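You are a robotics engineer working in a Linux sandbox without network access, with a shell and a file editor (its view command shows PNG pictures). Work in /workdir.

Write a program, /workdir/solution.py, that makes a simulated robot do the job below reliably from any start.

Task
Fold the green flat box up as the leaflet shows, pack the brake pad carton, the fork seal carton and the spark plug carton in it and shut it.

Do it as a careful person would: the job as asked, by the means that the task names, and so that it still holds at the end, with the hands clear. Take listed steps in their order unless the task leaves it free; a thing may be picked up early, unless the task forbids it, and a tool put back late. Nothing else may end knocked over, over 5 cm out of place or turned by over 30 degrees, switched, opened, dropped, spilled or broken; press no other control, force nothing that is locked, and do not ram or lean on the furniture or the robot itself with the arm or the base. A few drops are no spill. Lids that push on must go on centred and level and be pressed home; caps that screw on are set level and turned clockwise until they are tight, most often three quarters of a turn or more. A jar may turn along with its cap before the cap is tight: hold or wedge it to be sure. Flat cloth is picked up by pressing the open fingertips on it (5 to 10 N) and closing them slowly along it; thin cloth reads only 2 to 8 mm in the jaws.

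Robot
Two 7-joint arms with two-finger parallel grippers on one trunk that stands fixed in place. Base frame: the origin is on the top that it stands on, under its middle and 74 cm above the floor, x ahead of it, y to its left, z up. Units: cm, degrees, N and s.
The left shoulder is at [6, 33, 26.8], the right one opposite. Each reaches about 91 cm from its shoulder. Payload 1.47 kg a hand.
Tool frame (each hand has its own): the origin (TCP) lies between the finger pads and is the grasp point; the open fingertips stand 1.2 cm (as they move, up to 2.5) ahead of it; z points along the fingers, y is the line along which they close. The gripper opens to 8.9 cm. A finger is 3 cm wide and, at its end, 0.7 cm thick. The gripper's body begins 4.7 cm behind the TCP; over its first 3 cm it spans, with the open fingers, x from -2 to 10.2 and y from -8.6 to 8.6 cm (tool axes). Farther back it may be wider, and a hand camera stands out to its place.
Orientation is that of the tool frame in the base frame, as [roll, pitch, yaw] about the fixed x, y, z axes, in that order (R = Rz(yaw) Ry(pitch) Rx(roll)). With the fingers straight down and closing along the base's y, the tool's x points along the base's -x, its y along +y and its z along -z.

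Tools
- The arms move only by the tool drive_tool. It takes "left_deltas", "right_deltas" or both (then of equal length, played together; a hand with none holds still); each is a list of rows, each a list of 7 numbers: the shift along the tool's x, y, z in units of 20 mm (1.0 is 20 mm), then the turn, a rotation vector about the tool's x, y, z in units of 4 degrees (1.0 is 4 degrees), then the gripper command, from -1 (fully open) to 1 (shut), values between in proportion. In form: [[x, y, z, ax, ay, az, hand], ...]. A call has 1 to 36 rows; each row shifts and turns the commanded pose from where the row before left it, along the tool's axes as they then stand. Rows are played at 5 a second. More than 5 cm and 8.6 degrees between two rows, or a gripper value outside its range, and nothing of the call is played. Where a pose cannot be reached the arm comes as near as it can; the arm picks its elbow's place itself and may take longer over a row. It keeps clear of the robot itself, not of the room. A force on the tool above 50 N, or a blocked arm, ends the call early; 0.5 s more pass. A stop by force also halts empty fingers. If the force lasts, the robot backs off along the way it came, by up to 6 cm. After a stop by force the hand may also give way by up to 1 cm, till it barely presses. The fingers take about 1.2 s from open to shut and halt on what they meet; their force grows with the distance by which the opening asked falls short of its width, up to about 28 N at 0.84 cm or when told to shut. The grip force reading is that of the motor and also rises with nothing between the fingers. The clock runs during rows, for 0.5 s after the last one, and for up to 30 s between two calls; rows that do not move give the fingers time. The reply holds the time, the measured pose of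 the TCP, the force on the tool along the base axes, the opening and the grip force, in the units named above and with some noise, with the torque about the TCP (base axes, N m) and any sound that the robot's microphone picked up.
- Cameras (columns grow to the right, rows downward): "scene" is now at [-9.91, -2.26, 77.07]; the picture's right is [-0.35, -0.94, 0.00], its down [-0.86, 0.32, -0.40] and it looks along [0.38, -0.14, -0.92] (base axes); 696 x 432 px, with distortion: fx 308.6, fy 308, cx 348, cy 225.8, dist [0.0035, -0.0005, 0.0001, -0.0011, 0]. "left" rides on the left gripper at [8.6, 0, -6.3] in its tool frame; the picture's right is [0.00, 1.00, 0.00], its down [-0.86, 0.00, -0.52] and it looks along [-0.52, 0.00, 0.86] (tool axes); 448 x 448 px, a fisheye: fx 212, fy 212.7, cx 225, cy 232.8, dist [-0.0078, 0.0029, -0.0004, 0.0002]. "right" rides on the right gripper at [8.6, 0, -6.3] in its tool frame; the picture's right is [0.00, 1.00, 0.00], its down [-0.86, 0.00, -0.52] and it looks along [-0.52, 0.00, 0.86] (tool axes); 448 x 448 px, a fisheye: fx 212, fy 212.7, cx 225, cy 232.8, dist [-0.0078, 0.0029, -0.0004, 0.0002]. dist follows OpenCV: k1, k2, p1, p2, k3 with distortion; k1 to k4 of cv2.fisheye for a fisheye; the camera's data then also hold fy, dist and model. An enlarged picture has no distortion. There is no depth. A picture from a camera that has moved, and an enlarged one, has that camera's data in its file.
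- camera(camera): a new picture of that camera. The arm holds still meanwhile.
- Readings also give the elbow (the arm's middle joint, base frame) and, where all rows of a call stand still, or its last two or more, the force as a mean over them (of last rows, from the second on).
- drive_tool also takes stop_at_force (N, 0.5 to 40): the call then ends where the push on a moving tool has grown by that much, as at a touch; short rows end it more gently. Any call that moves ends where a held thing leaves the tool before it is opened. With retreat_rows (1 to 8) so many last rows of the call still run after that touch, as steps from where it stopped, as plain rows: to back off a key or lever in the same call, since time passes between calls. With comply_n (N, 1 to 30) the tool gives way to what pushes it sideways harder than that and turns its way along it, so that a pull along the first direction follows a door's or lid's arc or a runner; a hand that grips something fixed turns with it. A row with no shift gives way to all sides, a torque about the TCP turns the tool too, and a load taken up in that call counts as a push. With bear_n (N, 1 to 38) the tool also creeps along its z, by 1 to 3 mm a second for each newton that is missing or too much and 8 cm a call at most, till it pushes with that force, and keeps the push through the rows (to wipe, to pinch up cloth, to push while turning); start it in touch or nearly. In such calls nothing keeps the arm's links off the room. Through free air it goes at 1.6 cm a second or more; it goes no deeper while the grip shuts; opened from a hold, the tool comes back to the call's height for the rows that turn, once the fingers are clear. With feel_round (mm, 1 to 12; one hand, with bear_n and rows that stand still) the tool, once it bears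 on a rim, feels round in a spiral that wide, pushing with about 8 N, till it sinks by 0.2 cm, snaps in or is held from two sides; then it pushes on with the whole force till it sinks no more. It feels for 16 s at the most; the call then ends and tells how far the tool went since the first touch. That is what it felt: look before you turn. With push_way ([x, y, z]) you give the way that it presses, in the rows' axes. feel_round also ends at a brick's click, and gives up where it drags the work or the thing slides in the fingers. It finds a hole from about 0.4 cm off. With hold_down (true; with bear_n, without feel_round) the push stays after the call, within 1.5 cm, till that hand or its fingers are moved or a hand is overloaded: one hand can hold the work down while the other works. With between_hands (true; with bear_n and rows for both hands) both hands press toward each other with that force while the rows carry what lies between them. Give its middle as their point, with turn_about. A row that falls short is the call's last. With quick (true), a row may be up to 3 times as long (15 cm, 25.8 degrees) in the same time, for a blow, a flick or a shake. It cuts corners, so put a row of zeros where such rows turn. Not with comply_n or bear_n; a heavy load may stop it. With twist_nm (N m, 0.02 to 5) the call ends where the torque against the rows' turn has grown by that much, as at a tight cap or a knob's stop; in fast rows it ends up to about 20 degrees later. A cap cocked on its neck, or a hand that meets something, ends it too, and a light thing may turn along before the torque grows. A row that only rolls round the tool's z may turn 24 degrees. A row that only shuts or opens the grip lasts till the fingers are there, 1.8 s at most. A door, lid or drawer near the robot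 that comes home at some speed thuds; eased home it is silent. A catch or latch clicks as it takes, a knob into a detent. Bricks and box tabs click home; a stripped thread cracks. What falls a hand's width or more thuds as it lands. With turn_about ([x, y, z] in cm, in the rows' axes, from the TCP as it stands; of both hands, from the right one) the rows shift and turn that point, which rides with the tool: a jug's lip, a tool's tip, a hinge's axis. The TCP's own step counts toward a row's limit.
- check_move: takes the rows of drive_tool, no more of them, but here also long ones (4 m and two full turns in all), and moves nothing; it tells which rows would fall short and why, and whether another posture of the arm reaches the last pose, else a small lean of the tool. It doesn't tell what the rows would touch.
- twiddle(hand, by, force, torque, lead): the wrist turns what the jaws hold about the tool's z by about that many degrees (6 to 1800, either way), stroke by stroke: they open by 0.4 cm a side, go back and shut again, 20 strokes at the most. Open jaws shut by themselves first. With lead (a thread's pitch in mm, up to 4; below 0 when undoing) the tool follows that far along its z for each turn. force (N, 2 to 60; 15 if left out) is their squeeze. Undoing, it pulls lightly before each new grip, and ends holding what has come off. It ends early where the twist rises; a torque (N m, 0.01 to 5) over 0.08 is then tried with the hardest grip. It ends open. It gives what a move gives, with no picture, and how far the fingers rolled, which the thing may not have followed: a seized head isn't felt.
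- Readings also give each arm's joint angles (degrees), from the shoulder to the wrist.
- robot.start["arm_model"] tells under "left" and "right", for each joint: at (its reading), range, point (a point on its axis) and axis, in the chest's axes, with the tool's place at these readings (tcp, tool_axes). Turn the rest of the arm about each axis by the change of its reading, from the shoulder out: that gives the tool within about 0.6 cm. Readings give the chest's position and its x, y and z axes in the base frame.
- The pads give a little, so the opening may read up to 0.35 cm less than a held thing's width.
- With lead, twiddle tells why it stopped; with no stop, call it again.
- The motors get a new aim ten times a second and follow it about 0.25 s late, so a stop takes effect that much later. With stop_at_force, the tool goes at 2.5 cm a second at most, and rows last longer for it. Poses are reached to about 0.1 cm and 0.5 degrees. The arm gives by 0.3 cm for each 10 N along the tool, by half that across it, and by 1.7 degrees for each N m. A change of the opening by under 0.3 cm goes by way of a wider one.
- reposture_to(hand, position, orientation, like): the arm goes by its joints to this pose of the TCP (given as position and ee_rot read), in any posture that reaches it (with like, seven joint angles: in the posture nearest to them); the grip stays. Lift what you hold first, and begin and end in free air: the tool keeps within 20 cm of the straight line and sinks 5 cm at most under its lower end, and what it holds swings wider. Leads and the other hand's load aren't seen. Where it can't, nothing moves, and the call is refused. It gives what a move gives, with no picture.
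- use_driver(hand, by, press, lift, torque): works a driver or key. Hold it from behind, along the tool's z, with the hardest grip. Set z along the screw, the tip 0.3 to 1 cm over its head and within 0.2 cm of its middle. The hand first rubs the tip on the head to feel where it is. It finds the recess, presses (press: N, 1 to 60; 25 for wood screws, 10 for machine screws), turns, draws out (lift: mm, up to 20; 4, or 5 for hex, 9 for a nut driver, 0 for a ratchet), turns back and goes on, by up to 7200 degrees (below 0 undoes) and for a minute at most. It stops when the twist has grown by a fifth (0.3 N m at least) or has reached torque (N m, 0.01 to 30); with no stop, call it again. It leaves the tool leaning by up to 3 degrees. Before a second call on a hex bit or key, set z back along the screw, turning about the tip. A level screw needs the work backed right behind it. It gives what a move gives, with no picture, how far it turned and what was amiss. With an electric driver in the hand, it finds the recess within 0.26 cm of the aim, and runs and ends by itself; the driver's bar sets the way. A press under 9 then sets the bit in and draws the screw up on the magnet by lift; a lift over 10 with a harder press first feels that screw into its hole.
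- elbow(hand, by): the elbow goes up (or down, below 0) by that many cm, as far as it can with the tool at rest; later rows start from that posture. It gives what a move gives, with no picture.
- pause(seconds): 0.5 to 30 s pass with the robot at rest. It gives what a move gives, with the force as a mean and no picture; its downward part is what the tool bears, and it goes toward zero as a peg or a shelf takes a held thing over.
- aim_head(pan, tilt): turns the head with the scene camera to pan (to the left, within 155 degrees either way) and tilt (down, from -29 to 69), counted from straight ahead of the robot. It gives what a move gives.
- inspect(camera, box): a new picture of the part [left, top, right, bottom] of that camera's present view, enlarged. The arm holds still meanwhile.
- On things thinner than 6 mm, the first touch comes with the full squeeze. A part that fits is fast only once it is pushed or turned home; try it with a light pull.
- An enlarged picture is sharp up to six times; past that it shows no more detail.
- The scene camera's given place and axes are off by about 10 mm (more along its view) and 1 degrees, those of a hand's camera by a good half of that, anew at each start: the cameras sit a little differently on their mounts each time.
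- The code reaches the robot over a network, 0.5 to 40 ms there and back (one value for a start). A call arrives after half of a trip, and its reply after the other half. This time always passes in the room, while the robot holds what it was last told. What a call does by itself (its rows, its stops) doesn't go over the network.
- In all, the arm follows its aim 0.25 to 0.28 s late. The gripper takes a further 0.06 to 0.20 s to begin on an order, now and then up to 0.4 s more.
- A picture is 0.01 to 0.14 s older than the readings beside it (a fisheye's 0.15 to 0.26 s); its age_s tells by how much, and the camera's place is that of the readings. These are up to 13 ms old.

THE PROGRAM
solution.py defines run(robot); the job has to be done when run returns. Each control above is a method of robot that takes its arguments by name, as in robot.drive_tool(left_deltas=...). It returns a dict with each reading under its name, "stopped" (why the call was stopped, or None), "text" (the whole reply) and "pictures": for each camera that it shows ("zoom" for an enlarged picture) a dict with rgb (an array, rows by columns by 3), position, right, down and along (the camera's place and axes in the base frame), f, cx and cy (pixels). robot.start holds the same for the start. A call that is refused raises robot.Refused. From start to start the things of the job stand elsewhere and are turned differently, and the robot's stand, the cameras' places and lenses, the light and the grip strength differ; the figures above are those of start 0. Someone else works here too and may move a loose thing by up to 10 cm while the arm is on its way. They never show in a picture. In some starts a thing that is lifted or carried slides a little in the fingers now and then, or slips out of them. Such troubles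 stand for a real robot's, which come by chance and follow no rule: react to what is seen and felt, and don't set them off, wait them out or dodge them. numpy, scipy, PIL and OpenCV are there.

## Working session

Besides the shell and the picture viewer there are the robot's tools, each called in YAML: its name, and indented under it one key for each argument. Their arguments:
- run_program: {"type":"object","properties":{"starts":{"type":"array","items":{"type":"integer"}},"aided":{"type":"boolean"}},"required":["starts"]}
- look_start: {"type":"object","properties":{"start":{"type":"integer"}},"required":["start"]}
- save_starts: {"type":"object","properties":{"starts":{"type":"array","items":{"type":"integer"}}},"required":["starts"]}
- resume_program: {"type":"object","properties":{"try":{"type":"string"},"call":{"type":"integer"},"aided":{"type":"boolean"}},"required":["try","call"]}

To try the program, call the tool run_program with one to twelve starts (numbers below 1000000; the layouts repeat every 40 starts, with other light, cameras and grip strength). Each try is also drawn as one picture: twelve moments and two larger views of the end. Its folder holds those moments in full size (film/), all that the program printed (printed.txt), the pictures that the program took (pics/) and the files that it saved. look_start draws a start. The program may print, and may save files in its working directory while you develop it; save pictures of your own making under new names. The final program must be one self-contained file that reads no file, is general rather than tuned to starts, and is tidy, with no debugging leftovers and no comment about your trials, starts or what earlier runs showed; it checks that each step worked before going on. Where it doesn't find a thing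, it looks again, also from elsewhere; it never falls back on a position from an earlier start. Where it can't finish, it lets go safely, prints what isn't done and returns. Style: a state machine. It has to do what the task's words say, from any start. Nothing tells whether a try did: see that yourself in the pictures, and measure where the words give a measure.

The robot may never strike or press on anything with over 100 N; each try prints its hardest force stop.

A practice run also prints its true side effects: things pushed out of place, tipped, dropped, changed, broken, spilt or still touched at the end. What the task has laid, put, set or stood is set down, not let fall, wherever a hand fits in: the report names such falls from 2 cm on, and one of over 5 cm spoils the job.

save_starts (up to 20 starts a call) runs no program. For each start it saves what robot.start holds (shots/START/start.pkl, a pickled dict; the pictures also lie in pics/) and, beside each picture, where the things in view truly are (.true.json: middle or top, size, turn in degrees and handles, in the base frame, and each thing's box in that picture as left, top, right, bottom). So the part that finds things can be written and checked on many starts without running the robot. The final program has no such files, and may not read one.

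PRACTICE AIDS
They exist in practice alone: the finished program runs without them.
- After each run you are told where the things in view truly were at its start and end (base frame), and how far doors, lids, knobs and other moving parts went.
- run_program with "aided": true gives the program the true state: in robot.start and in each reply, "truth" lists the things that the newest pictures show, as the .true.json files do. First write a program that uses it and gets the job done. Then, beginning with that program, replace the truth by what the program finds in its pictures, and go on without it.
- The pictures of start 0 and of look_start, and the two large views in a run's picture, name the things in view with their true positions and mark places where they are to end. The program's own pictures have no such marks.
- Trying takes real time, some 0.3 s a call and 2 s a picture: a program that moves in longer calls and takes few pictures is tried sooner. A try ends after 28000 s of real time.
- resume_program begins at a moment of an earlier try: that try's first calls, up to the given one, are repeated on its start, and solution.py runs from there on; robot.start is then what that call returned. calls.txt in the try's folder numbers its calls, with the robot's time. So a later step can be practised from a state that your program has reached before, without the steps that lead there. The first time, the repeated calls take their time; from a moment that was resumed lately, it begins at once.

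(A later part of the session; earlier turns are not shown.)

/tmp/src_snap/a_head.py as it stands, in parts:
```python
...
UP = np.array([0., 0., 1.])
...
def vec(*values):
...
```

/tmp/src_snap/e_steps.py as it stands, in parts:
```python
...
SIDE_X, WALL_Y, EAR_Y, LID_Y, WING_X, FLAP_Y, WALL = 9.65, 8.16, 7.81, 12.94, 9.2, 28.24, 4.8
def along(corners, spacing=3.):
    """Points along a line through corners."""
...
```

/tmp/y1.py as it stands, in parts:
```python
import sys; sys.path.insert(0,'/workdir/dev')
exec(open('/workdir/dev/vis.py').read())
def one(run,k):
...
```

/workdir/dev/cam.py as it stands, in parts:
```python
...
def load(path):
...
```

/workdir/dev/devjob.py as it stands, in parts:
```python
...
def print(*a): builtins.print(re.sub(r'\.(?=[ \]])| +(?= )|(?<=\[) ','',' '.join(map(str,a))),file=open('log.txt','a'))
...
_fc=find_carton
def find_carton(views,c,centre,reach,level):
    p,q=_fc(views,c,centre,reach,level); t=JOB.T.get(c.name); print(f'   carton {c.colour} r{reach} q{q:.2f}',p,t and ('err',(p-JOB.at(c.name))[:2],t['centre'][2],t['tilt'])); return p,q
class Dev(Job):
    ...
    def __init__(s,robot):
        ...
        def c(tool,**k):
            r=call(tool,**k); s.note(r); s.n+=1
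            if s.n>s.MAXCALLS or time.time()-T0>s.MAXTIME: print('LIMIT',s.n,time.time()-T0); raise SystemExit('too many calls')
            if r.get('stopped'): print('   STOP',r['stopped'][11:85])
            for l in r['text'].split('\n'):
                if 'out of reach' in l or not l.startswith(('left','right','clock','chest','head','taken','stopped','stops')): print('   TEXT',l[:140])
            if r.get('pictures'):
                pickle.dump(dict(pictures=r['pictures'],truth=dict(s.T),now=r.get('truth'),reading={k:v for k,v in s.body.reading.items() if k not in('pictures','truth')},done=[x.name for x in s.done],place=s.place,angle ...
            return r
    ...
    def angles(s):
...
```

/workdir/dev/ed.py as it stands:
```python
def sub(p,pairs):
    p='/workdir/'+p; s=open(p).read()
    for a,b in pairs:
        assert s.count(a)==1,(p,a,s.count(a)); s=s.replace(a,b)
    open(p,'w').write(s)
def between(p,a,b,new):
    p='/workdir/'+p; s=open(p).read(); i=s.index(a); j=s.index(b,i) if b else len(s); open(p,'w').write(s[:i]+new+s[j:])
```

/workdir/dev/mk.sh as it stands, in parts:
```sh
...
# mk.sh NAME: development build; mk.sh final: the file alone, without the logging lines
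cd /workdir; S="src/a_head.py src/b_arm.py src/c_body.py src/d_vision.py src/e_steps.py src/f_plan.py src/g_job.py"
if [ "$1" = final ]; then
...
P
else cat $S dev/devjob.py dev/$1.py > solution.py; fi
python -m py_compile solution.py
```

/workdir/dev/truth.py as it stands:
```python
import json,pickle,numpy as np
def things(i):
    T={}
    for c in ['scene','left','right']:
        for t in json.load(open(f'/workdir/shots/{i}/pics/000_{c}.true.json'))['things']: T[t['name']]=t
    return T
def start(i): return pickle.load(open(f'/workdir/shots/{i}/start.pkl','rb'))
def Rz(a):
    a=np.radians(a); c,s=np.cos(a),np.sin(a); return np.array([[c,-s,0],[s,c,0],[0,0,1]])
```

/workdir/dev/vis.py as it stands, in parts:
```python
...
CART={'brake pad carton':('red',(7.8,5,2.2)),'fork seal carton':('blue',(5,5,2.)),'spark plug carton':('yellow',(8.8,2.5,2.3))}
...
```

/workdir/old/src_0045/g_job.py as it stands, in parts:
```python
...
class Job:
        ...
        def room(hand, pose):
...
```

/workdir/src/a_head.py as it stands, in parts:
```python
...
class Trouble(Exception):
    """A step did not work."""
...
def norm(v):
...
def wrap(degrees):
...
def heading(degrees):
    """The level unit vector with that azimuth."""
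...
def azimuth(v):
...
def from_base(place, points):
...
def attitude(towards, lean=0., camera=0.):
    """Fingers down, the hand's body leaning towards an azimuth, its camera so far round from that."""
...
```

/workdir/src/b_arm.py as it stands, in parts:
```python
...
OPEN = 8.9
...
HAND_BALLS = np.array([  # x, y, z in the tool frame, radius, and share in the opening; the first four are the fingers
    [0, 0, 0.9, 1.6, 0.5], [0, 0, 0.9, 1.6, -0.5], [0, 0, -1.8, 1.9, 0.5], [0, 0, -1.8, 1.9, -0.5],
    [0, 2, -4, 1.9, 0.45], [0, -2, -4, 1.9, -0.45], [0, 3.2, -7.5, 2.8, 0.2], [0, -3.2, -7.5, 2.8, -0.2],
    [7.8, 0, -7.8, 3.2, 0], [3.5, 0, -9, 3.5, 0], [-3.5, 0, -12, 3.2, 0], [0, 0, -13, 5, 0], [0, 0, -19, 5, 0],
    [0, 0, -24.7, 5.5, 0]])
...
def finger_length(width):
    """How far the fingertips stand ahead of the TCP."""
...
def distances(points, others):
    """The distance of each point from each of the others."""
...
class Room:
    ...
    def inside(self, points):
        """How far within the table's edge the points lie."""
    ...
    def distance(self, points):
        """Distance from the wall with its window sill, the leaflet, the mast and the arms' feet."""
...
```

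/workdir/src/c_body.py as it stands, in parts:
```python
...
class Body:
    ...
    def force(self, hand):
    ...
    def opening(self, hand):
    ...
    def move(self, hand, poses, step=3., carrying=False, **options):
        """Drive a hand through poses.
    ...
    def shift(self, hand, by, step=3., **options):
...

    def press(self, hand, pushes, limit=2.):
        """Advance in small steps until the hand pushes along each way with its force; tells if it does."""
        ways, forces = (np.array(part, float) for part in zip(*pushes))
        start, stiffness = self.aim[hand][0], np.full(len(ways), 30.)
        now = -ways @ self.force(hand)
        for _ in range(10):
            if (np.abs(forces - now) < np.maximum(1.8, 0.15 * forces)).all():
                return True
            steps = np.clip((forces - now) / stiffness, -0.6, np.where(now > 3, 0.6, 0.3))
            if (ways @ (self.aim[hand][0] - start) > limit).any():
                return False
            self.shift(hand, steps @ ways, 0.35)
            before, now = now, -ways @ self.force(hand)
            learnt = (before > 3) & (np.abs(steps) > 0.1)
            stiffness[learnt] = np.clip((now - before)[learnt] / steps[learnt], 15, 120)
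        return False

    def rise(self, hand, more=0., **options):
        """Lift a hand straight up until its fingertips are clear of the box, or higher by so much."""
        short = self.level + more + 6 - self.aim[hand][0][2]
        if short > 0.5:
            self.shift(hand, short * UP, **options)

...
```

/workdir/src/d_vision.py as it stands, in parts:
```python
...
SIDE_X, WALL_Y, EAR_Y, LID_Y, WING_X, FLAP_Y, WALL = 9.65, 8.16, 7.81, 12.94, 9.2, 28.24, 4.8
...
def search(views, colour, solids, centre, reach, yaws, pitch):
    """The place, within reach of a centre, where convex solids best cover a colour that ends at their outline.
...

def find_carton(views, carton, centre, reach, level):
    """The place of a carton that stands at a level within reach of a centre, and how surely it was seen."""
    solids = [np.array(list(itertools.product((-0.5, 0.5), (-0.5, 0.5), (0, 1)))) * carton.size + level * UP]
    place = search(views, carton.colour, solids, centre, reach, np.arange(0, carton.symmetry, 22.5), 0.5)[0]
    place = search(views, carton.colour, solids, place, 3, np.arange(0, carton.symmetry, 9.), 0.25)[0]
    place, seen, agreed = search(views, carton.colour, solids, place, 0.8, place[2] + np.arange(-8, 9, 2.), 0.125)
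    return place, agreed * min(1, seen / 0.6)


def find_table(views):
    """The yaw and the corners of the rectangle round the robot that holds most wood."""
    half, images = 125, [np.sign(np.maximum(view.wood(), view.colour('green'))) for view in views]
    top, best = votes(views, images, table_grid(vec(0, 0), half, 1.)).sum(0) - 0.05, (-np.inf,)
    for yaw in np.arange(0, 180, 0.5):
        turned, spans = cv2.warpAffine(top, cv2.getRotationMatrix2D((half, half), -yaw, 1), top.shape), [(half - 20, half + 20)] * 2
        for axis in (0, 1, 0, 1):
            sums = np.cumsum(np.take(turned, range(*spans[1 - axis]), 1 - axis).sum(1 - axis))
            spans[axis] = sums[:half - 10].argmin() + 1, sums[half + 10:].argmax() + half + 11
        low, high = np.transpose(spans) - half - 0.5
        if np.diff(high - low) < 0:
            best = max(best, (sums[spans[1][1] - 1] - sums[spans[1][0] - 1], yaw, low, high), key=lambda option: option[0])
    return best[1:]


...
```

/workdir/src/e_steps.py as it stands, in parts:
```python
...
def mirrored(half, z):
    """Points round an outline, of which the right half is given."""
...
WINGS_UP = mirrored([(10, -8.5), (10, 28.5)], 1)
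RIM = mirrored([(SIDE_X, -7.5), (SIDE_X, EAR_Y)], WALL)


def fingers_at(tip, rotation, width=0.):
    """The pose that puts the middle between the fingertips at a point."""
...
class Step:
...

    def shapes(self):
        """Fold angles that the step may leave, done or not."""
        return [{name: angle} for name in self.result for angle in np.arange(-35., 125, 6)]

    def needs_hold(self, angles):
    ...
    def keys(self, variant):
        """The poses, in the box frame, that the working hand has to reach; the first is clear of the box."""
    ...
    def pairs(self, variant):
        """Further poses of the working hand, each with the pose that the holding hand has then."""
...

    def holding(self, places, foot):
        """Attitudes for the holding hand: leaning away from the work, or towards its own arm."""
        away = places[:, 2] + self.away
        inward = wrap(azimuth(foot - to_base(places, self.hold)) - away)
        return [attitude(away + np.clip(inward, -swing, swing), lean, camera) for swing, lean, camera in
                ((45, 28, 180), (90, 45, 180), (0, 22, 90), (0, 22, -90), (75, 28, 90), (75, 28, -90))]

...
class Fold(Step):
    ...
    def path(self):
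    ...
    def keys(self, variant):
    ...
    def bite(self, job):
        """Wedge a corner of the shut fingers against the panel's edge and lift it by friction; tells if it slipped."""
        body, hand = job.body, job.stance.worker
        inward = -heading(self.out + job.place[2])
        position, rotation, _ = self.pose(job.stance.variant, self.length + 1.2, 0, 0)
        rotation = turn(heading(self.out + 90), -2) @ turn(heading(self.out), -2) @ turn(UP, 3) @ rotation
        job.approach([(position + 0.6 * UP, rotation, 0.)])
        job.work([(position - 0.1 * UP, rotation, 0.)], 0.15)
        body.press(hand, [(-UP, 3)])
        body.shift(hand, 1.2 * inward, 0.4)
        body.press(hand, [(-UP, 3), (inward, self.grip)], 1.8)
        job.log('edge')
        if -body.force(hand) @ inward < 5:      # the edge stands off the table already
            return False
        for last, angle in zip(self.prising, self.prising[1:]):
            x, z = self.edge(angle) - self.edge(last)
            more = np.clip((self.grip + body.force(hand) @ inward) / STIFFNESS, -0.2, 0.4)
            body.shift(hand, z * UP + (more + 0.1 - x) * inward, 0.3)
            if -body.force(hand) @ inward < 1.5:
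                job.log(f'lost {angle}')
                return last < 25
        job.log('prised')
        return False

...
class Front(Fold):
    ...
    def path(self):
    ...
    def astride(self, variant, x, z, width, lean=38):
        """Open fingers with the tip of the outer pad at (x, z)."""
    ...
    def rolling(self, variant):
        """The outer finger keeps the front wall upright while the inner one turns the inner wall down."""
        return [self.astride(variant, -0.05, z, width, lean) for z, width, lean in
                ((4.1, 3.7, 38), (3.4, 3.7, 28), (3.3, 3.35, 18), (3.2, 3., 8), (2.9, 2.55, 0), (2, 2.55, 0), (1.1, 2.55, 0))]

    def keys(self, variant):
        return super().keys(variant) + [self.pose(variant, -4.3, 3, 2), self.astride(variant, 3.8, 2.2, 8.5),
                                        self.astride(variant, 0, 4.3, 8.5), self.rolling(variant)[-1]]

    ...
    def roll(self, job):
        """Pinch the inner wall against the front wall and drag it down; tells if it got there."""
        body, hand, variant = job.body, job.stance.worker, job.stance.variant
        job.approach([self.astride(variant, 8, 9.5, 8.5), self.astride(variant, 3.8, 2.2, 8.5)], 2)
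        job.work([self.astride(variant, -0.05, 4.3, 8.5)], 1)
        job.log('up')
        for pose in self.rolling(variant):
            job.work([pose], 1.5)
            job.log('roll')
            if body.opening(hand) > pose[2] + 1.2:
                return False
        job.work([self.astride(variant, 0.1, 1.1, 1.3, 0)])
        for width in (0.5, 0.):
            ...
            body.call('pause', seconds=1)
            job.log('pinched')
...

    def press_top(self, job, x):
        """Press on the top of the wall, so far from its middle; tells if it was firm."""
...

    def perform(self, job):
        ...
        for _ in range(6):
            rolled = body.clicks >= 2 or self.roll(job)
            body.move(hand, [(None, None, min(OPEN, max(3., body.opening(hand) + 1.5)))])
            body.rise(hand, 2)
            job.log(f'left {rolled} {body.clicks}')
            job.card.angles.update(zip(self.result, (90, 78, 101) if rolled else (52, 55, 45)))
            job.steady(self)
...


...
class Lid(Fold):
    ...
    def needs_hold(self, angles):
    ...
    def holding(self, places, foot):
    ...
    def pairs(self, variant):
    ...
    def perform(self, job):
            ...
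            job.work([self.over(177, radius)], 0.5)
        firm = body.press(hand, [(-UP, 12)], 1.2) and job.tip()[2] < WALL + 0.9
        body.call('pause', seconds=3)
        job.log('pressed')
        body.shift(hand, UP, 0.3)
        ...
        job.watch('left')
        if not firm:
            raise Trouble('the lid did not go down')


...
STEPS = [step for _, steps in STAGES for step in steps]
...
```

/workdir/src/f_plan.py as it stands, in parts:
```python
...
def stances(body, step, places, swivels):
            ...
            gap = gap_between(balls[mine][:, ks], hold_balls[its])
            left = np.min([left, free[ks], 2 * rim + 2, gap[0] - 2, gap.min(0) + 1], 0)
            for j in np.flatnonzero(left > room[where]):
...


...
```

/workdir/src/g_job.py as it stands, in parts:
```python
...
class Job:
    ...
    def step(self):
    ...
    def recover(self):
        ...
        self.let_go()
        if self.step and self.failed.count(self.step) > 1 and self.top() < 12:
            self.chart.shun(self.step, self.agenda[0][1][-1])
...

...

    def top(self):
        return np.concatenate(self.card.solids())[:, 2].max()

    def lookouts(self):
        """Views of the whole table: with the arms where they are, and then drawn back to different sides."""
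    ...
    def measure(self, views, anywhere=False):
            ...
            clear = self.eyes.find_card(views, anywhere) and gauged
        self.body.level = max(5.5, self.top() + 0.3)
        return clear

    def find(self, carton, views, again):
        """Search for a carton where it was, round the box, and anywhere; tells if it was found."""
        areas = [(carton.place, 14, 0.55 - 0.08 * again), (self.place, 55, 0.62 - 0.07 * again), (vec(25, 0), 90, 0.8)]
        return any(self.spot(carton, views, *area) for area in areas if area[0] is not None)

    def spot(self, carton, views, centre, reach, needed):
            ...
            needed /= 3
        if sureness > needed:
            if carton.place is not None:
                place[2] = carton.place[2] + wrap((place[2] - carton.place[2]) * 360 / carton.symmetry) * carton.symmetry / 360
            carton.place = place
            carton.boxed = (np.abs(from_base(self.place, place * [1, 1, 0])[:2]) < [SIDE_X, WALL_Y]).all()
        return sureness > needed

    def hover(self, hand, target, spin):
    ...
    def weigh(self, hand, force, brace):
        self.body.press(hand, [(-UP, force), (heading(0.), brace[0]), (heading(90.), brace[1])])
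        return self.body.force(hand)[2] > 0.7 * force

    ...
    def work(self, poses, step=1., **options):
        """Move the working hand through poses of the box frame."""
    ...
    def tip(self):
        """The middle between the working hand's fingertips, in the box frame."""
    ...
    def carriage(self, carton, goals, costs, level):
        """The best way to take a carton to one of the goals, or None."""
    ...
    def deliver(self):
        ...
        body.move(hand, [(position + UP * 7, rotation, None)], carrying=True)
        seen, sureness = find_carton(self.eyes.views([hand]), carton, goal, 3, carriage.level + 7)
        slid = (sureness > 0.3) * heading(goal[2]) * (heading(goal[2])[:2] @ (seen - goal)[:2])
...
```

```bash
cd /workdir; export OMP_NUM_THREADS=1; cat > /tmp/e1.py <<'E'
import sys; sys.path.insert(0,'/workdir/dev')
from ed import *
between('src/c_body.py','    def press(self','    def rise(self','''    def press(self, hand, pushes, limits=2.):
        """Advance in small steps, within limits, until the hand pushes along each way with its force; tells if it does."""
        ways, forces = (np.array(part, float) for part in zip(*pushes))
        gone, stiffness = np.zeros(len(ways)), np.full(len(ways), 30.)
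        now = -ways @ self.force(hand)
        for _ in range(10):
            reached, free = np.abs(forces - now) < np.maximum(1.8, 0.15 * forces), np.abs(gone) <= limits
            if (reached | ~free).all():
                return reached.all()
            steps = free * np.clip((forces - now) / stiffness, -0.6, np.where(now > 3, 0.6, 0.3))
            self.shift(hand, steps @ ways, 0.35)
            gone, before, now = gone + steps, now, -ways @ self.force(hand)
            learnt = (before > 3) & (np.abs(steps) > 0.1)
            stiffness[learnt] = np.clip((now - before)[learnt] / steps[learnt], 15, 120)
        return False

''')
between('src/d_vision.py','def find_carton','def find_table','''def find_carton(views, carton, centre, reach, level, any_yaw=True):
    """The place of a carton that stands at a level within reach of a centre, and how surely it was seen."""
    solids = [np.array(list(itertools.product((-0.5, 0.5), (-0.5, 0.5), (0, 1)))) * carton.size + level * UP]
    place = centre
    for radius, spacing, pitch in ((reach, 22.5, 0.5), (3, 9., 0.25)):
        yaws = np.arange(0, carton.symmetry, spacing) if any_yaw else centre[2:]
        place = search(views, carton.colour, solids, place, radius, yaws, pitch)[0]
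    place, seen, agreed = search(views, carton.colour, solids, place, 0.8, place[2] + np.arange(-8, 9, 2.), 0.125)
    return place, agreed * min(1, seen / 0.6)


''')
sub('src/g_job.py',[
("(heading(90.), brace[1])])","(heading(90.), brace[1])], (2, 0.5, 0.5))"),
("carton, goal, 3, carriage.level + 7)","carton, goal, 3, carriage.level + 7, any_yaw=False)"),
("and self.top() < 12:","and self.step.needs_hold(self.card.angles):"),
("""        areas = [(carton.place, 14, 0.55 - 0.08 * again), (self.place, 55, 0.62 - 0.07 * again), (vec(25, 0), 90, 0.8)]
""","""        needed = (0.6, 0.52, 0.42, 0.2)[again]
        areas = [(carton.place, 14, needed - 0.05), (self.place, 55, needed), (vec(25, 0), 90, needed + 0.2)]
"""),
("""        if sureness > needed:
            if carton.place is not None:
                place[2] = carton.place[2] + wrap((place[2] - carton.place[2]) * 360 / carton.symmetry) * carton.symmetry / 360
            carton.place = place
            carton.boxed = (np.abs(from_base(self.place, place * [1, 1, 0])[:2]) < [SIDE_X, WALL_Y]).all()
        return sureness > needed
""","""        middle = vec(*place[:2], 1)
        if sureness <= needed or min(self.body.room.inside(middle), self.body.room.distance(middle)) < -3:
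            return False
        if carton.place is not None:
            place[2] = carton.place[2] + wrap((place[2] - carton.place[2]) * 360 / carton.symmetry) * carton.symmetry / 360
        carton.place = place
        carton.boxed = (np.abs(from_base(self.place, middle)[:2]) < [SIDE_X, WALL_Y]).all()
        return True
"""),
("""    def top(self):
        return np.concatenate(self.card.solids())[:, 2].max()

""",""),
("self.top() + 0.3","np.concatenate(self.card.solids())[:, 2].max() + 0.3")])
sub('src/f_plan.py',[("gap[0] - 2, gap.min(0) + 1]","gap[0] - 2, 2 * gap.min(0)]")])
sub('src/e_steps.py',[
("""        firm = body.press(hand, [(-UP, 12)], 1.2) and job.tip()[2] < WALL + 0.9
""","""        body.press(hand, [(-UP, 12)], 1.2)
        down = job.tip()[2] < WALL + 0.8
"""),("""        if not firm:
            raise Trouble('the lid""","""        if not down:
            raise Trouble('the lid"""),
("""((4.1, 3.7, 38), (3.4""","""((4.4, 3.7, 46), (4.1, 3.7, 38), (3.4"""),
("self.astride(variant, 0, 4.3, 8.5), self","self.astride(variant, 0, 4.4, 8.5, 46), self"),
("job.work([self.astride(variant, -0.05, 4.3, 8.5)], 1)","job.work([self.astride(variant, -0.05, 4.4, 8.5, 46)], 1)"),
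("""            rolled = body.clicks >= 2 or self.roll(job)
            body.move(hand, [(None, None, min(OPEN, max(3., body.opening(hand) + 1.5)))])
            body.rise(hand, 2)
""","""            try:
                rolled = body.clicks >= 2 or self.roll(job)
            finally:
                self.release(job)
"""),
("""    def press_top(self""",'''    def release(self, job):
        """Open the fingers outwards, so that the wall cannot stay wedged between them, and lift them."""
        body, hand = job.body, job.stance.worker
        outwards = body.aim[hand][0] + 1.5 * heading(self.out + job.place[2])
        body.move(hand, [(outwards, None, min(OPEN, body.opening(hand) + 5))])
        body.rise(hand, 2)

    def press_top(self'''),
("""        body, hand = job.body, job.stance.worker
        if job.card.angles[self.name] < 38""","""        body = job.body
        if job.card.angles[self.name] < 38"""),
("""    def shapes(self):
        raised = ""","""    def holding(self, places, foot):
        leaning = [attitude(places[:, 2] + self.away, 32, camera) for camera in (90, -90)]
        return leaning + super().holding(places, foot)

    def shapes(self):
        raised = """)])
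sub('dev/devjob.py',[("def find_carton(views,c,centre,reach,level):\n    p,q=_fc(views,c,centre,reach,level)","def find_carton(views,c,centre,reach,level,**k):\n    p,q=_fc(views,c,centre,reach,level,**k)"),
("print('   STOP',r['stopped'][11:85])","print('   STOP',r['stopped'][8:].replace('the force on the tool ','').replace('(the readings are from after the stop)','').split(';')[0][:80])")])
E
python /tmp/e1.py; cat dev/fake.py | head -70; cat > /tmp/z7.py <<'E'
exec(open('/tmp/y1.py').read().split("if __name__")[0])
from types import SimpleNamespace as NS
E=[]
for f in sorted(glob.glob('/workdir/runs/06[45]_*/shot*.pkl')):
    d=pickle.load(open(f,'rb')); (n,p),=d['pictures'].items()
    if n=='scene': continue
    for t in d['now'] or []:
        if t['name'] in CART and 7.5<t['centre'][2]<9 and norm(np.array(t['centre'])-d['reading'][n+'_position'])<6:
            d=one(f.split('/')[-2],int(f[-7:-4])); col,size=CART[t['name']]; c=NS(size=size,colour=col,symmetry=180)
            r=d['reading']; R=Rotation.from_euler('xyz',r[n+'_ee_rot'],degrees=True).as_matrix(); tip=r[n+'_position']+R[:,2]*finger_length(size[1]); yaw=azimuth(R[:,1])+90
            lvl=7+0.3*(t['centre'][2]-size[2]/2>7.15); h=heading(yaw)[:2]; o=[]
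            for a in (True,False):
                s,q=find_carton([d['view']],c,vec(*tip[:2],yaw),3,lvl,a); o+=[h@(s[:2]-t['centre'][:2]),q]
            E.append([h@(t['centre'][:2]-tip[:2]),*o])
            if max(abs(E[-1][0]),abs(o[0]),abs(o[2]))>0.55: print(f[14:],col,np.array(E[-1]),t['tilt'])
print(len(E),np.abs(E).mean(0))
E
python /tmp/z7.py
```

```text
"""Kinematic dry run of the whole state machine: python dev/fake.py START..."""
import sys,time,os,pickle; sys.path.insert(0,'/workdir/dev')
import truth
exec(''.join(open(f'/workdir/src/{n}.py').read() for n in('a_head','b_arm','c_body','d_vision','e_steps','f_plan','g_job'))+open('/workdir/dev/rooms.py').read())
np.set_printoptions(precision=0,suppress=True,linewidth=200)
def short(n): return ''.join(w[0] for w in n.split()).upper()
class Fake:
    class Refused(Exception): pass
    def __init__(s,i):
        s.start=truth.start(i); s.arms={h:Arm(s.start,h) for h in HANDS}; s.q={h:np.array(s.start[h+'_joint angles'],float) for h in HANDS}
        s.aim={h:s.arms[h].frames(s.q[h])[:2] for h in HANDS}; s.w={h:8.9 for h in HANDS}; s.t=0; s.worst=[]; s.tag=''; s.grasp=None; s.n=0
    def reply(s):
        r={'heard':'click click','stopped':None,'clock':s.t}; s.n+=1
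        for h in HANDS:
            p,R=s.arms[h].frames(s.q[h])[:2]
            r.update({h+'_position':p,h+'_ee_rot':Rotation.from_matrix(R).as_euler('xyz',degrees=True),h+'_force':[0,0,20],h+'_gripper_width':max(s.w[h],s.grasp or 0),h+'_joint angles':s.q[h]})
        return r
    def check(s,h,miss=0):
        b=s.arms[h].balls(s.q[h]); g=gap_between(b,s.arms[OTHER[h]].balls(s.q[OTHER[h]])); c=s.room.clearance(b)
        lim=np.minimum(s.q[h]-s.arms[h].low,s.arms[h].high-s.q[h]).min()
        if g<-1.5 or c<-0.5 or miss>0.3 or lim<0: s.worst.append((s.tag,h,round(float(g),1),round(float(c),1),round(float(miss),1),round(float(lim))))
    def reposture_to(s,hand,position,orientation,like):
        like=np.array(like); d=np.abs(like-s.q[hand]).max(); s.t+=1+d/45
        for q in np.linspace(s.q[hand],like,6)[1:]: s.q[hand]=q; s.check(hand)
        s.aim[hand]=s.arms[hand].frames(like)[:2]; return s.reply()
    def drive_tool(s,left_deltas=None,right_deltas=None,**k):
        for h,rows in (('left',left_deltas),('right',right_deltas)):
            for j,r in enumerate(rows or []):
                p,R=s.aim[h]; assert norm(np.array(r[:3]))*2<=5 and norm(np.array(r[3:6]))*4<=8.6
                s.aim[h]=p+R@np.array(r[:3])*2,R@Rotation.from_rotvec(np.array(r[3:6])*4,degrees=True).as_matrix(); s.w[h]=(1-r[6])*4.45
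                if j%3==2 or j==len(rows)-1: s.q[h],miss=s.arms[h].solve(*s.aim[h],s.q[h]); s.check(h,miss)
                s.t+=0.2
        s.t+=0.5; return s.reply()
    def camera(s,camera): return s.reply()
    def pause(s,seconds): s.t+=seconds; return s.reply()
class Dry(Job):
    patience=3
    def survey(s):
        i=s.i; T=truth.things(i); at=lambda n:vec(*T[n]['centre'][:2],T[n]['yaw'])
        s.body.room=s.body.robot.room=dev_room(i,s.body,T)
        s.card.place=at('green flat box'); s.body.press=lambda *a,**k:True
        for c in s.cartons: c.place=at(c.name)
        s.eyes.views=lambda c:[0]*len(c); s.eyes.panorama=s.eyes.overview=lambda:[]; s.eyes.fit_card=lambda *a,**k:1; s.eyes.find_card=lambda *a,**k:True; s.card.gauge=lambda *a:True
        f=f'/tmp/chart{i}.pkl'; t=time.time()
        if os.path.exists(f):
            d=pickle.load(open(f,'rb')); ch=Chart.__new__(Chart); ch.__dict__=d; ch.body=s.body; ch.costs={x:d['costs'][x.name] for x in STEPS}
        else:
            ch=Chart(s.body,s.place); pickle.dump({**ch.__dict__,'body':None,'costs':{x.name:c for x,c in ch.costs.items()}},open(f,'wb'))
        s.chart=ch; s.out=f'start {i} {s.place} chart {time.time()-t:.0f}s:'; return s.plan
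    def plan(s):
        n=super().plan(); assert s.rounds<50,s.out
        s.body.robot.tag=n.__name__+' '+short(s.step.name)
        if n==s.fold: s.out+=' '+short(s.step.name)+f'({s.choose(s.step).room:.0f})'
        elif n==s.slide: s.out+=f' ->{s.agenda[0][1][-1]}'
        elif n==s.plan: s.out+=' shun'
        return n
    def recover(s): s.out+=' !!'; return super().recover()
    def transfer(s,c,k):
        s.body.robot.grasp=c.size[1]
        try: super().transfer(c,k)
        finally: s.body.robot.grasp=None
        s.out+=f' {c.name[0]}:{k.hand[0]}'+('' if k.level else f'{c.place[:2]}')
    def hover(s,*a):
        r=super().hover(*a); s.out+='+' if r else '-'; return r
    def bear_on(s,*a): s.out+='.'; super().bear_on(*a)
    def spot(s,*a): return True
    def tip(s): return super().tip()*[1,1,0.5]
    def log(s,*t): pass
    def watch(s,t): pass
def find_carton(views,c,centre,*a): return centre,1
064_start12/shot016.pkl red [-0.07  1.48  0.71  0.51  0.74] 0
064_start2/shot014.pkl blue [-0.35  0.6   0.91  0.6   0.91] 0
064_start3/shot026.pkl red [ 0.51 -0.64  0.66 -0.51  0.65] 0
064_start7/shot008.pkl blue [ 0.77 -1.02  0.94 -1.02  0.94] 0
064_start7/shot012.pkl yellow [ 0.64 -1.14  0.76 -1.14  0.76] 0
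064_start7/shot016.pkl red [ 0.61 -0.74  0.88 -0.74  0.88] 2
064_start8/shot016.pkl red [ 0.5  -0.62  0.81 -0.62  0.81] 0
065_start12/shot016.pkl red [-0.55  0.67  0.76  0.67  0.76] 0
065_start12/shot025.pkl blue [-0.48  0.57  0.89  0.57  0.86] 1
065_start2/shot014.pkl blue [-0.37  0.49  0.92  0.62  0.92] 0
065_start24/shot012.pkl yellow [ 1.15 -0.03  0.76 -0.03  0.76] 0
065_start24/shot016.pkl red [ 0.17 -2.67  0.81 -0.42  0.74] 0
065_start3/shot016.pkl red [ 0.56 -0.69  0.67 -0.69  0.67] 0
065_start49/shot020.pkl yellow [ 0.56 -0.2   0.82 -0.2   0.82] 0
065_start49/shot024.pkl red [ 0.33 -2.36  0.84 -0.33  0.8 ] 0
101 [0.19 0.28 0.82 0.23 0.82]
```

```bash
cd /workdir; export OMP_NUM_THREADS=1 OPENBLAS_NUM_THREADS=1; sed -i 's/def find_carton(views,c,centre,\*a): /def find_carton(views,c,centre,*a,**k): /' dev/fake.py; rm -f /tmp/chart*.pkl; (python dev/fake.py 0 23 7 12 > /tmp/o0 2>&1 & python dev/fake.py 11 25 9 15 > /tmp/o1 2>&1; wait); cat /tmp/o0 /tmp/o1 | cut -c1-520
```

```text
start 0 [ 26. -28. -58.] chart 41s: b:r[27. 21.] ->[ 35. -37. -58.].++++++ LS(3). ->[ 41. -31.  22.] ->[ 41. -31.  22.] RS(3). LFE(3). RBE(4). ->[ 32. -40. -38.] RFE(4). LBE(3). FW(1). ->[ 29. -37. -18.] LLW(4). RLW(4). ->[  38.  -22. -198.] ->[  38.  -22. -198.] LF(5). f:l s:l b:r L(5). | done 12 robot 693s calls 310 cpu 86s []
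start 23 [ 29. -33. -34.] chart 35s: f:r[12. 12.] s:r[24. 18.] b:l[30. 27.]++++++ RS(0). ->[ 41. -27.  56.] LS(3). LFE(4) RBE(4). ->[ 32. -39. -34.] RFE(4). LBE(3). FW(2). ->[ 29. -36. -14.] LLW(5). RLW(4). ->[  32.  -18. -184.] ->[  32.  -18. -184.] LF(5). f:r s:l b:l L(3). | done 12 robot 688s calls 312 cpu 73s []
start 7 [ 30.  40. 124.] chart 140s: f:r[ 36. -33.] s:r[ 42. -45.] b:r[ 30. -51.]+-++++ LS(2). RS(2). ->[ 39.   8. 144.] RFE(4). LBE(4). LFE(4). RBE(4). ->[ 36.  14. 174.] FW(1). LLW(4). RLW(4). LF(3). f:r s:r b:r L(3). | done 12 robot 598s calls 283 cpu 187s []
start 12 [64. 49.  6.] chart 126s: f:l[18. -3.] s:l[ 24. -15.] b:r[12. 12.] ->[40. 16.  6.].++++++ LS(3). RS(4). LFE(4). RFE(4). ->[  43.   31. -154.] LBE(4). RBE(4). FW(1). RLW(5). ->[ 37.  22. -64.] LLW(6). LF(4) f:l s:l b:r L(5). | done 12 robot 670s calls 304 cpu 173s []
start 11 [ 32. -32. -69.] chart 43s: f:l[30. 21.] b:l[15.  3.]++++++ RS(4). ->[ 47. -26.  61.] LS(4). LFE(4) LBE(3) RBE(4). ->[ 32. -35. -19.] RFE(4). FW(1). LLW(5). RLW(5). ->[  35.  -17. -189.] ->[  35.  -17. -189.] LF(4). f:r s:r b:l L(4). | done 12 robot 621s calls 281 cpu 84s []
start 25 [ 30. -31. -70.] chart 42s: f:r[21. 12.] s:l[30. 21.]++++++ RS(3). ->[ 42. -28.  60.] LS(4). LFE(4) RBE(4). ->[ 32. -37. -40.] LBE(4). ->[ 32. -37. -20.] RFE(4). FW(1). LLW(5). RLW(5). ->[  36.  -19. -190.] ->[  36.  -19. -190.] LF(5). f:r s:l b:l L(4). | done 12 robot 662s calls 300 cpu 81s []
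start 9 [26. 42. 58.] chart 138s: s:l[15. -9.] b:r[ 36. -33.] ->[38. 39. 58.].++++++ LS(4). RS(4). RFE(4) RBE(4) ->[38. -3. 18.] LFE(3). LBE(4). FW(1). RLW(5). ->[40. -9.  8.] LLW(4). LF(4). f:r s:l b:r L(4). | done 12 robot 632s calls 282 cpu 175s []
start 15 [32. 23. 68.] chart 91s: f:r[ 27. -54.] s:r[ 39. -60.] b:r[ 15. -63.]+-++++ RS(1). ->[35.  2. 18.] LS(4). LFE(4). RFE(4). LBE(4). ->[ 35. -25.  28.] RBE(4). FW(1). RLW(4). ->[ 35. -28.  -2.] LLW(5). LF(4). f:r s:r b:r L(5). | done 12 robot 634s calls 293 cpu 133s []
```

```bash
cd /workdir; export OMP_NUM_THREADS=1; cat > /tmp/z8.py <<'E'
exec(''.join(open(f'/workdir/src/{n}.py').read() for n in('a_head','b_arm','c_body','d_vision','e_steps','f_plan','g_job')))
np.set_printoptions(precision=1,suppress=True,linewidth=200)
def hb(p):
    pos,R,w=p; return pos+(HAND_BALLS[:,:3]+w*np.outer(HAND_BALLS[:,4],[0,1,0]))@R.T
r=HAND_BALLS[:,3]
for S in (STEPS[6],STEPS[-1]):
  for R in S.holding(np.zeros((1,3)),vec(-30,30,0)):
    H=hb(fingers_at(S.hold,R[0])); v=S.variants[0]
    g=[(distances(hb(k),H)-r[:,None]-r).min() for k in S.keys(v)]+[(distances(hb(a),hb(b))-r[:,None]-r).min() for a,b in S.pairs(v)]
    print(-R[0][:,2],R[0][:,0],np.array(g),'rim',(distances(H[4:],RIM)-r[4:,None]).min().round(1))
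E
python /tmp/z8.py
```

```text
[0.  0.5 0.8] [-1.  0. -0.] [18.4 16.8 20.  11.   6.4  2.1  6.8  3.8  3.1] rim -0.5
[0.  0.5 0.8] [ 1. -0. -0.] [18.4 16.8 20.  11.   6.4  2.1  6.8  3.8  3.1] rim -0.5
[-0.3  0.3  0.9] [ 0.6 -0.6  0.5] [13.4 12.7 15.8  6.2  1.7 -2.5  3.9  0.1 -0.8] rim -0.0
[-0.5  0.5  0.7] [ 0.5 -0.5  0.7] [15.9 15.3 18.4  8.7  4.1 -0.   6.3  2.4  1.6] rim -1.2
[0.  0.4 0.9] [-1.  0. -0.] [16.6 15.  18.2  9.2  4.6  0.3  5.4  2.   1.3] rim -0.3
[0.  0.4 0.9] [ 1. -0. -0.] [16.6 15.  18.2  9.2  4.6  0.3  5.4  2.   1.3] rim -0.3
[-0.3  0.3  0.9] [-0.7 -0.7 -0. ] [15.6 13.4 16.3  8.8  5.2  0.9  5.9  2.6  1.9] rim -0.2
[-0.3  0.3  0.9] [ 0.7  0.7 -0. ] [17.1 15.5 18.7  9.8  5.2  0.9  5.9  2.6  1.9] rim -0.2
[ 0.  -0.3  0.9] [ 0.  -0.9 -0.3] [24.6 20.8  7.3 30.7 11.6  2.8  3.6] rim 2.8
```

```bash
cd /workdir; export OMP_NUM_THREADS=1 OPENBLAS_NUM_THREADS=1; cat > /tmp/e1.py <<'E'
import sys; sys.path.insert(0,'/workdir/dev')
from ed import *
sub('src/e_steps.py',[("RIM = mirrored([(SIDE_X, -7.5), (SIDE_X, EAR_Y)], WALL)\n","""RIM = along([(x, y, WALL) for x, y in ((4.3, EAR_Y), (SIDE_X, EAR_Y), (SIDE_X, -7.5), (-SIDE_X, -7.5),
                                       (-SIDE_X, EAR_Y), (-4.3, EAR_Y))])     # the top of the walls and the back ears
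""")])
E
python /tmp/e1.py; python /tmp/z8.py; rm -f /tmp/chart*.pkl; (python dev/fake.py 0 23 33 > /tmp/o0 2>&1 & python dev/fake.py 11 25 15 > /tmp/o1 2>&1; wait); cat /tmp/o0 /tmp/o1 | cut -c1-520
```

```text
[0.  0.5 0.8] [-1.  0. -0.] [18.4 16.8 20.  11.   6.4  2.1  6.8  3.8  3.1] rim 1.1
[0.  0.5 0.8] [ 1. -0. -0.] [18.4 16.8 20.  11.   6.4  2.1  6.8  3.8  3.1] rim 1.1
[-0.3  0.3  0.9] [ 0.6 -0.6  0.5] [13.4 12.7 15.8  6.2  1.7 -2.5  3.9  0.1 -0.8] rim 2.1
[-0.5  0.5  0.7] [ 0.5 -0.5  0.7] [15.9 15.3 18.4  8.7  4.1 -0.   6.3  2.4  1.6] rim 0.4
[0.  0.4 0.9] [-1.  0. -0.] [16.6 15.  18.2  9.2  4.6  0.3  5.4  2.   1.3] rim 2.0
[0.  0.4 0.9] [ 1. -0. -0.] [16.6 15.  18.2  9.2  4.6  0.3  5.4  2.   1.3] rim 2.0
[-0.3  0.3  0.9] [-0.7 -0.7 -0. ] [15.6 13.4 16.3  8.8  5.2  0.9  5.9  2.6  1.9] rim -0.1
[-0.3  0.3  0.9] [ 0.7  0.7 -0. ] [17.1 15.5 18.7  9.8  5.2  0.9  5.9  2.6  1.9] rim -0.1
[ 0.  -0.3  0.9] [ 0.  -0.9 -0.3] [24.6 20.8  7.3 30.7 11.6  2.8  3.6] rim 2.8
start 0 [ 26. -28. -58.] chart 45s: b:r[27. 21.] ->[ 35. -37. -58.].++++++ LS(3). ->[ 41. -31.  22.] ->[ 41. -31.  22.] RS(3). LFE(3). RFE(4). RBE(4). ->[ 35. -37. -18.] LBE(2). FW(4). LLW(5). RLW(5). ->[  38.  -22. -198.] ->[  38.  -22. -198.] LF(5). f:l s:l b:r L(5). | done 12 robot 680s calls 306 cpu 82s []
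start 23 [ 29. -33. -34.] chart 37s: f:r[12. 12.] s:r[24. 18.] b:l[30. 27.]++++++ RS(0). ->[ 41. -27.  56.] LS(3). LFE(4) RBE(4). ->[ 32. -39. -34.] RFE(4). LBE(3). FW(2). ->[ 29. -36. -14.] LLW(5). RLW(4). ->[  32.  -18. -184.] ->[  32.  -18. -184.] LF(5). f:r s:l b:l L(3). | done 12 robot 688s calls 312 cpu 74s []
start 33 [ 48. -65. -75.] chart 118s: f:r[18.  9.] s:r[33. 18.] b:r[27. 27.] ->[ 36. -41. -75.].++++++ LS(4). RS(4). RFE(4) RBE(4) ->[ 45. -32.   5.] LFE(3). LBE(4). FW(4). ->[ 33. -29.  -5.] LLW(5). RLW(4). LF(5). f:l s:l b:r L(3). | done 12 robot 654s calls 302 cpu 158s []
start 11 [ 32. -32. -69.] chart 45s: f:l[30. 21.] b:l[15.  3.]++++++ RS(4). ->[ 47. -26.  61.] LS(4). LFE(4) LBE(3) RBE(4). ->[ 32. -35. -19.] RFE(4). FW(2). LLW(5). RLW(5). ->[  35.  -17. -189.] ->[  35.  -17. -189.] LF(4). f:r s:r b:l L(4). | done 12 robot 623s calls 280 cpu 80s []
start 25 [ 30. -31. -70.] chart 39s: f:r[21. 12.] s:l[30. 21.]++++++ RS(3). ->[ 42. -28.  60.] LS(4). LFE(4) RBE(4). ->[ 32. -37. -40.] LBE(4). ->[ 32. -37. -20.] RFE(4). FW(3). LLW(5). RLW(5). ->[  36.  -19. -190.] ->[  36.  -19. -190.] LF(5). f:r s:l b:l L(4). | done 12 robot 662s calls 299 cpu 75s []
start 15 [32. 23. 68.] chart 86s: f:r[ 36. -42.] s:r[ 27. -54.] b:l[ 12. -12.]+-++++ RS(1). ->[35.  2. 18.] LS(4). LFE(4). RFE(4). RBE(2). ->[32. -4.  8.] LBE(4). FW(3). RLW(3). ->[ 35. -22.  -2.] LLW(4). LF(5). f:r s:r b:l L(4). | done 12 robot 671s calls 308 cpu 136s [('fold RBE', 'right', -1.6, 9.0, 0.0, 73)]
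```

```bash
cd /workdir && cat dev/mk.sh && dev/mk.sh none && wc -l solution.py src/*.py && ls runs | tail -3
```

```text
#!/bin/bash
# mk.sh NAME: development build; mk.sh final: the file alone, without the logging lines
cd /workdir; S="src/a_head.py src/b_arm.py src/c_body.py src/d_vision.py src/e_steps.py src/f_plan.py src/g_job.py"
if [ "$1" = final ]; then
  python - $S <<'P'
import sys,re
t='\n\n\n'.join(open(f).read().strip() for f in sys.argv[1:])+'\n'
open('solution.py','w').write(re.sub(r'(?m)^ *(job|self)\.(log|watch)\(.*\n','',t))
P
else cat $S dev/devjob.py dev/$1.py > solution.py; fi
python -m py_compile solution.py
  2147 solution.py
    98 src/a_head.py
   137 src/b_arm.py
   226 src/c_body.py
   394 src/d_vision.py
   506 src/e_steps.py
   182 src/f_plan.py
   547 src/g_job.py
  4237 total
065_start3
065_start33
065_start49
```

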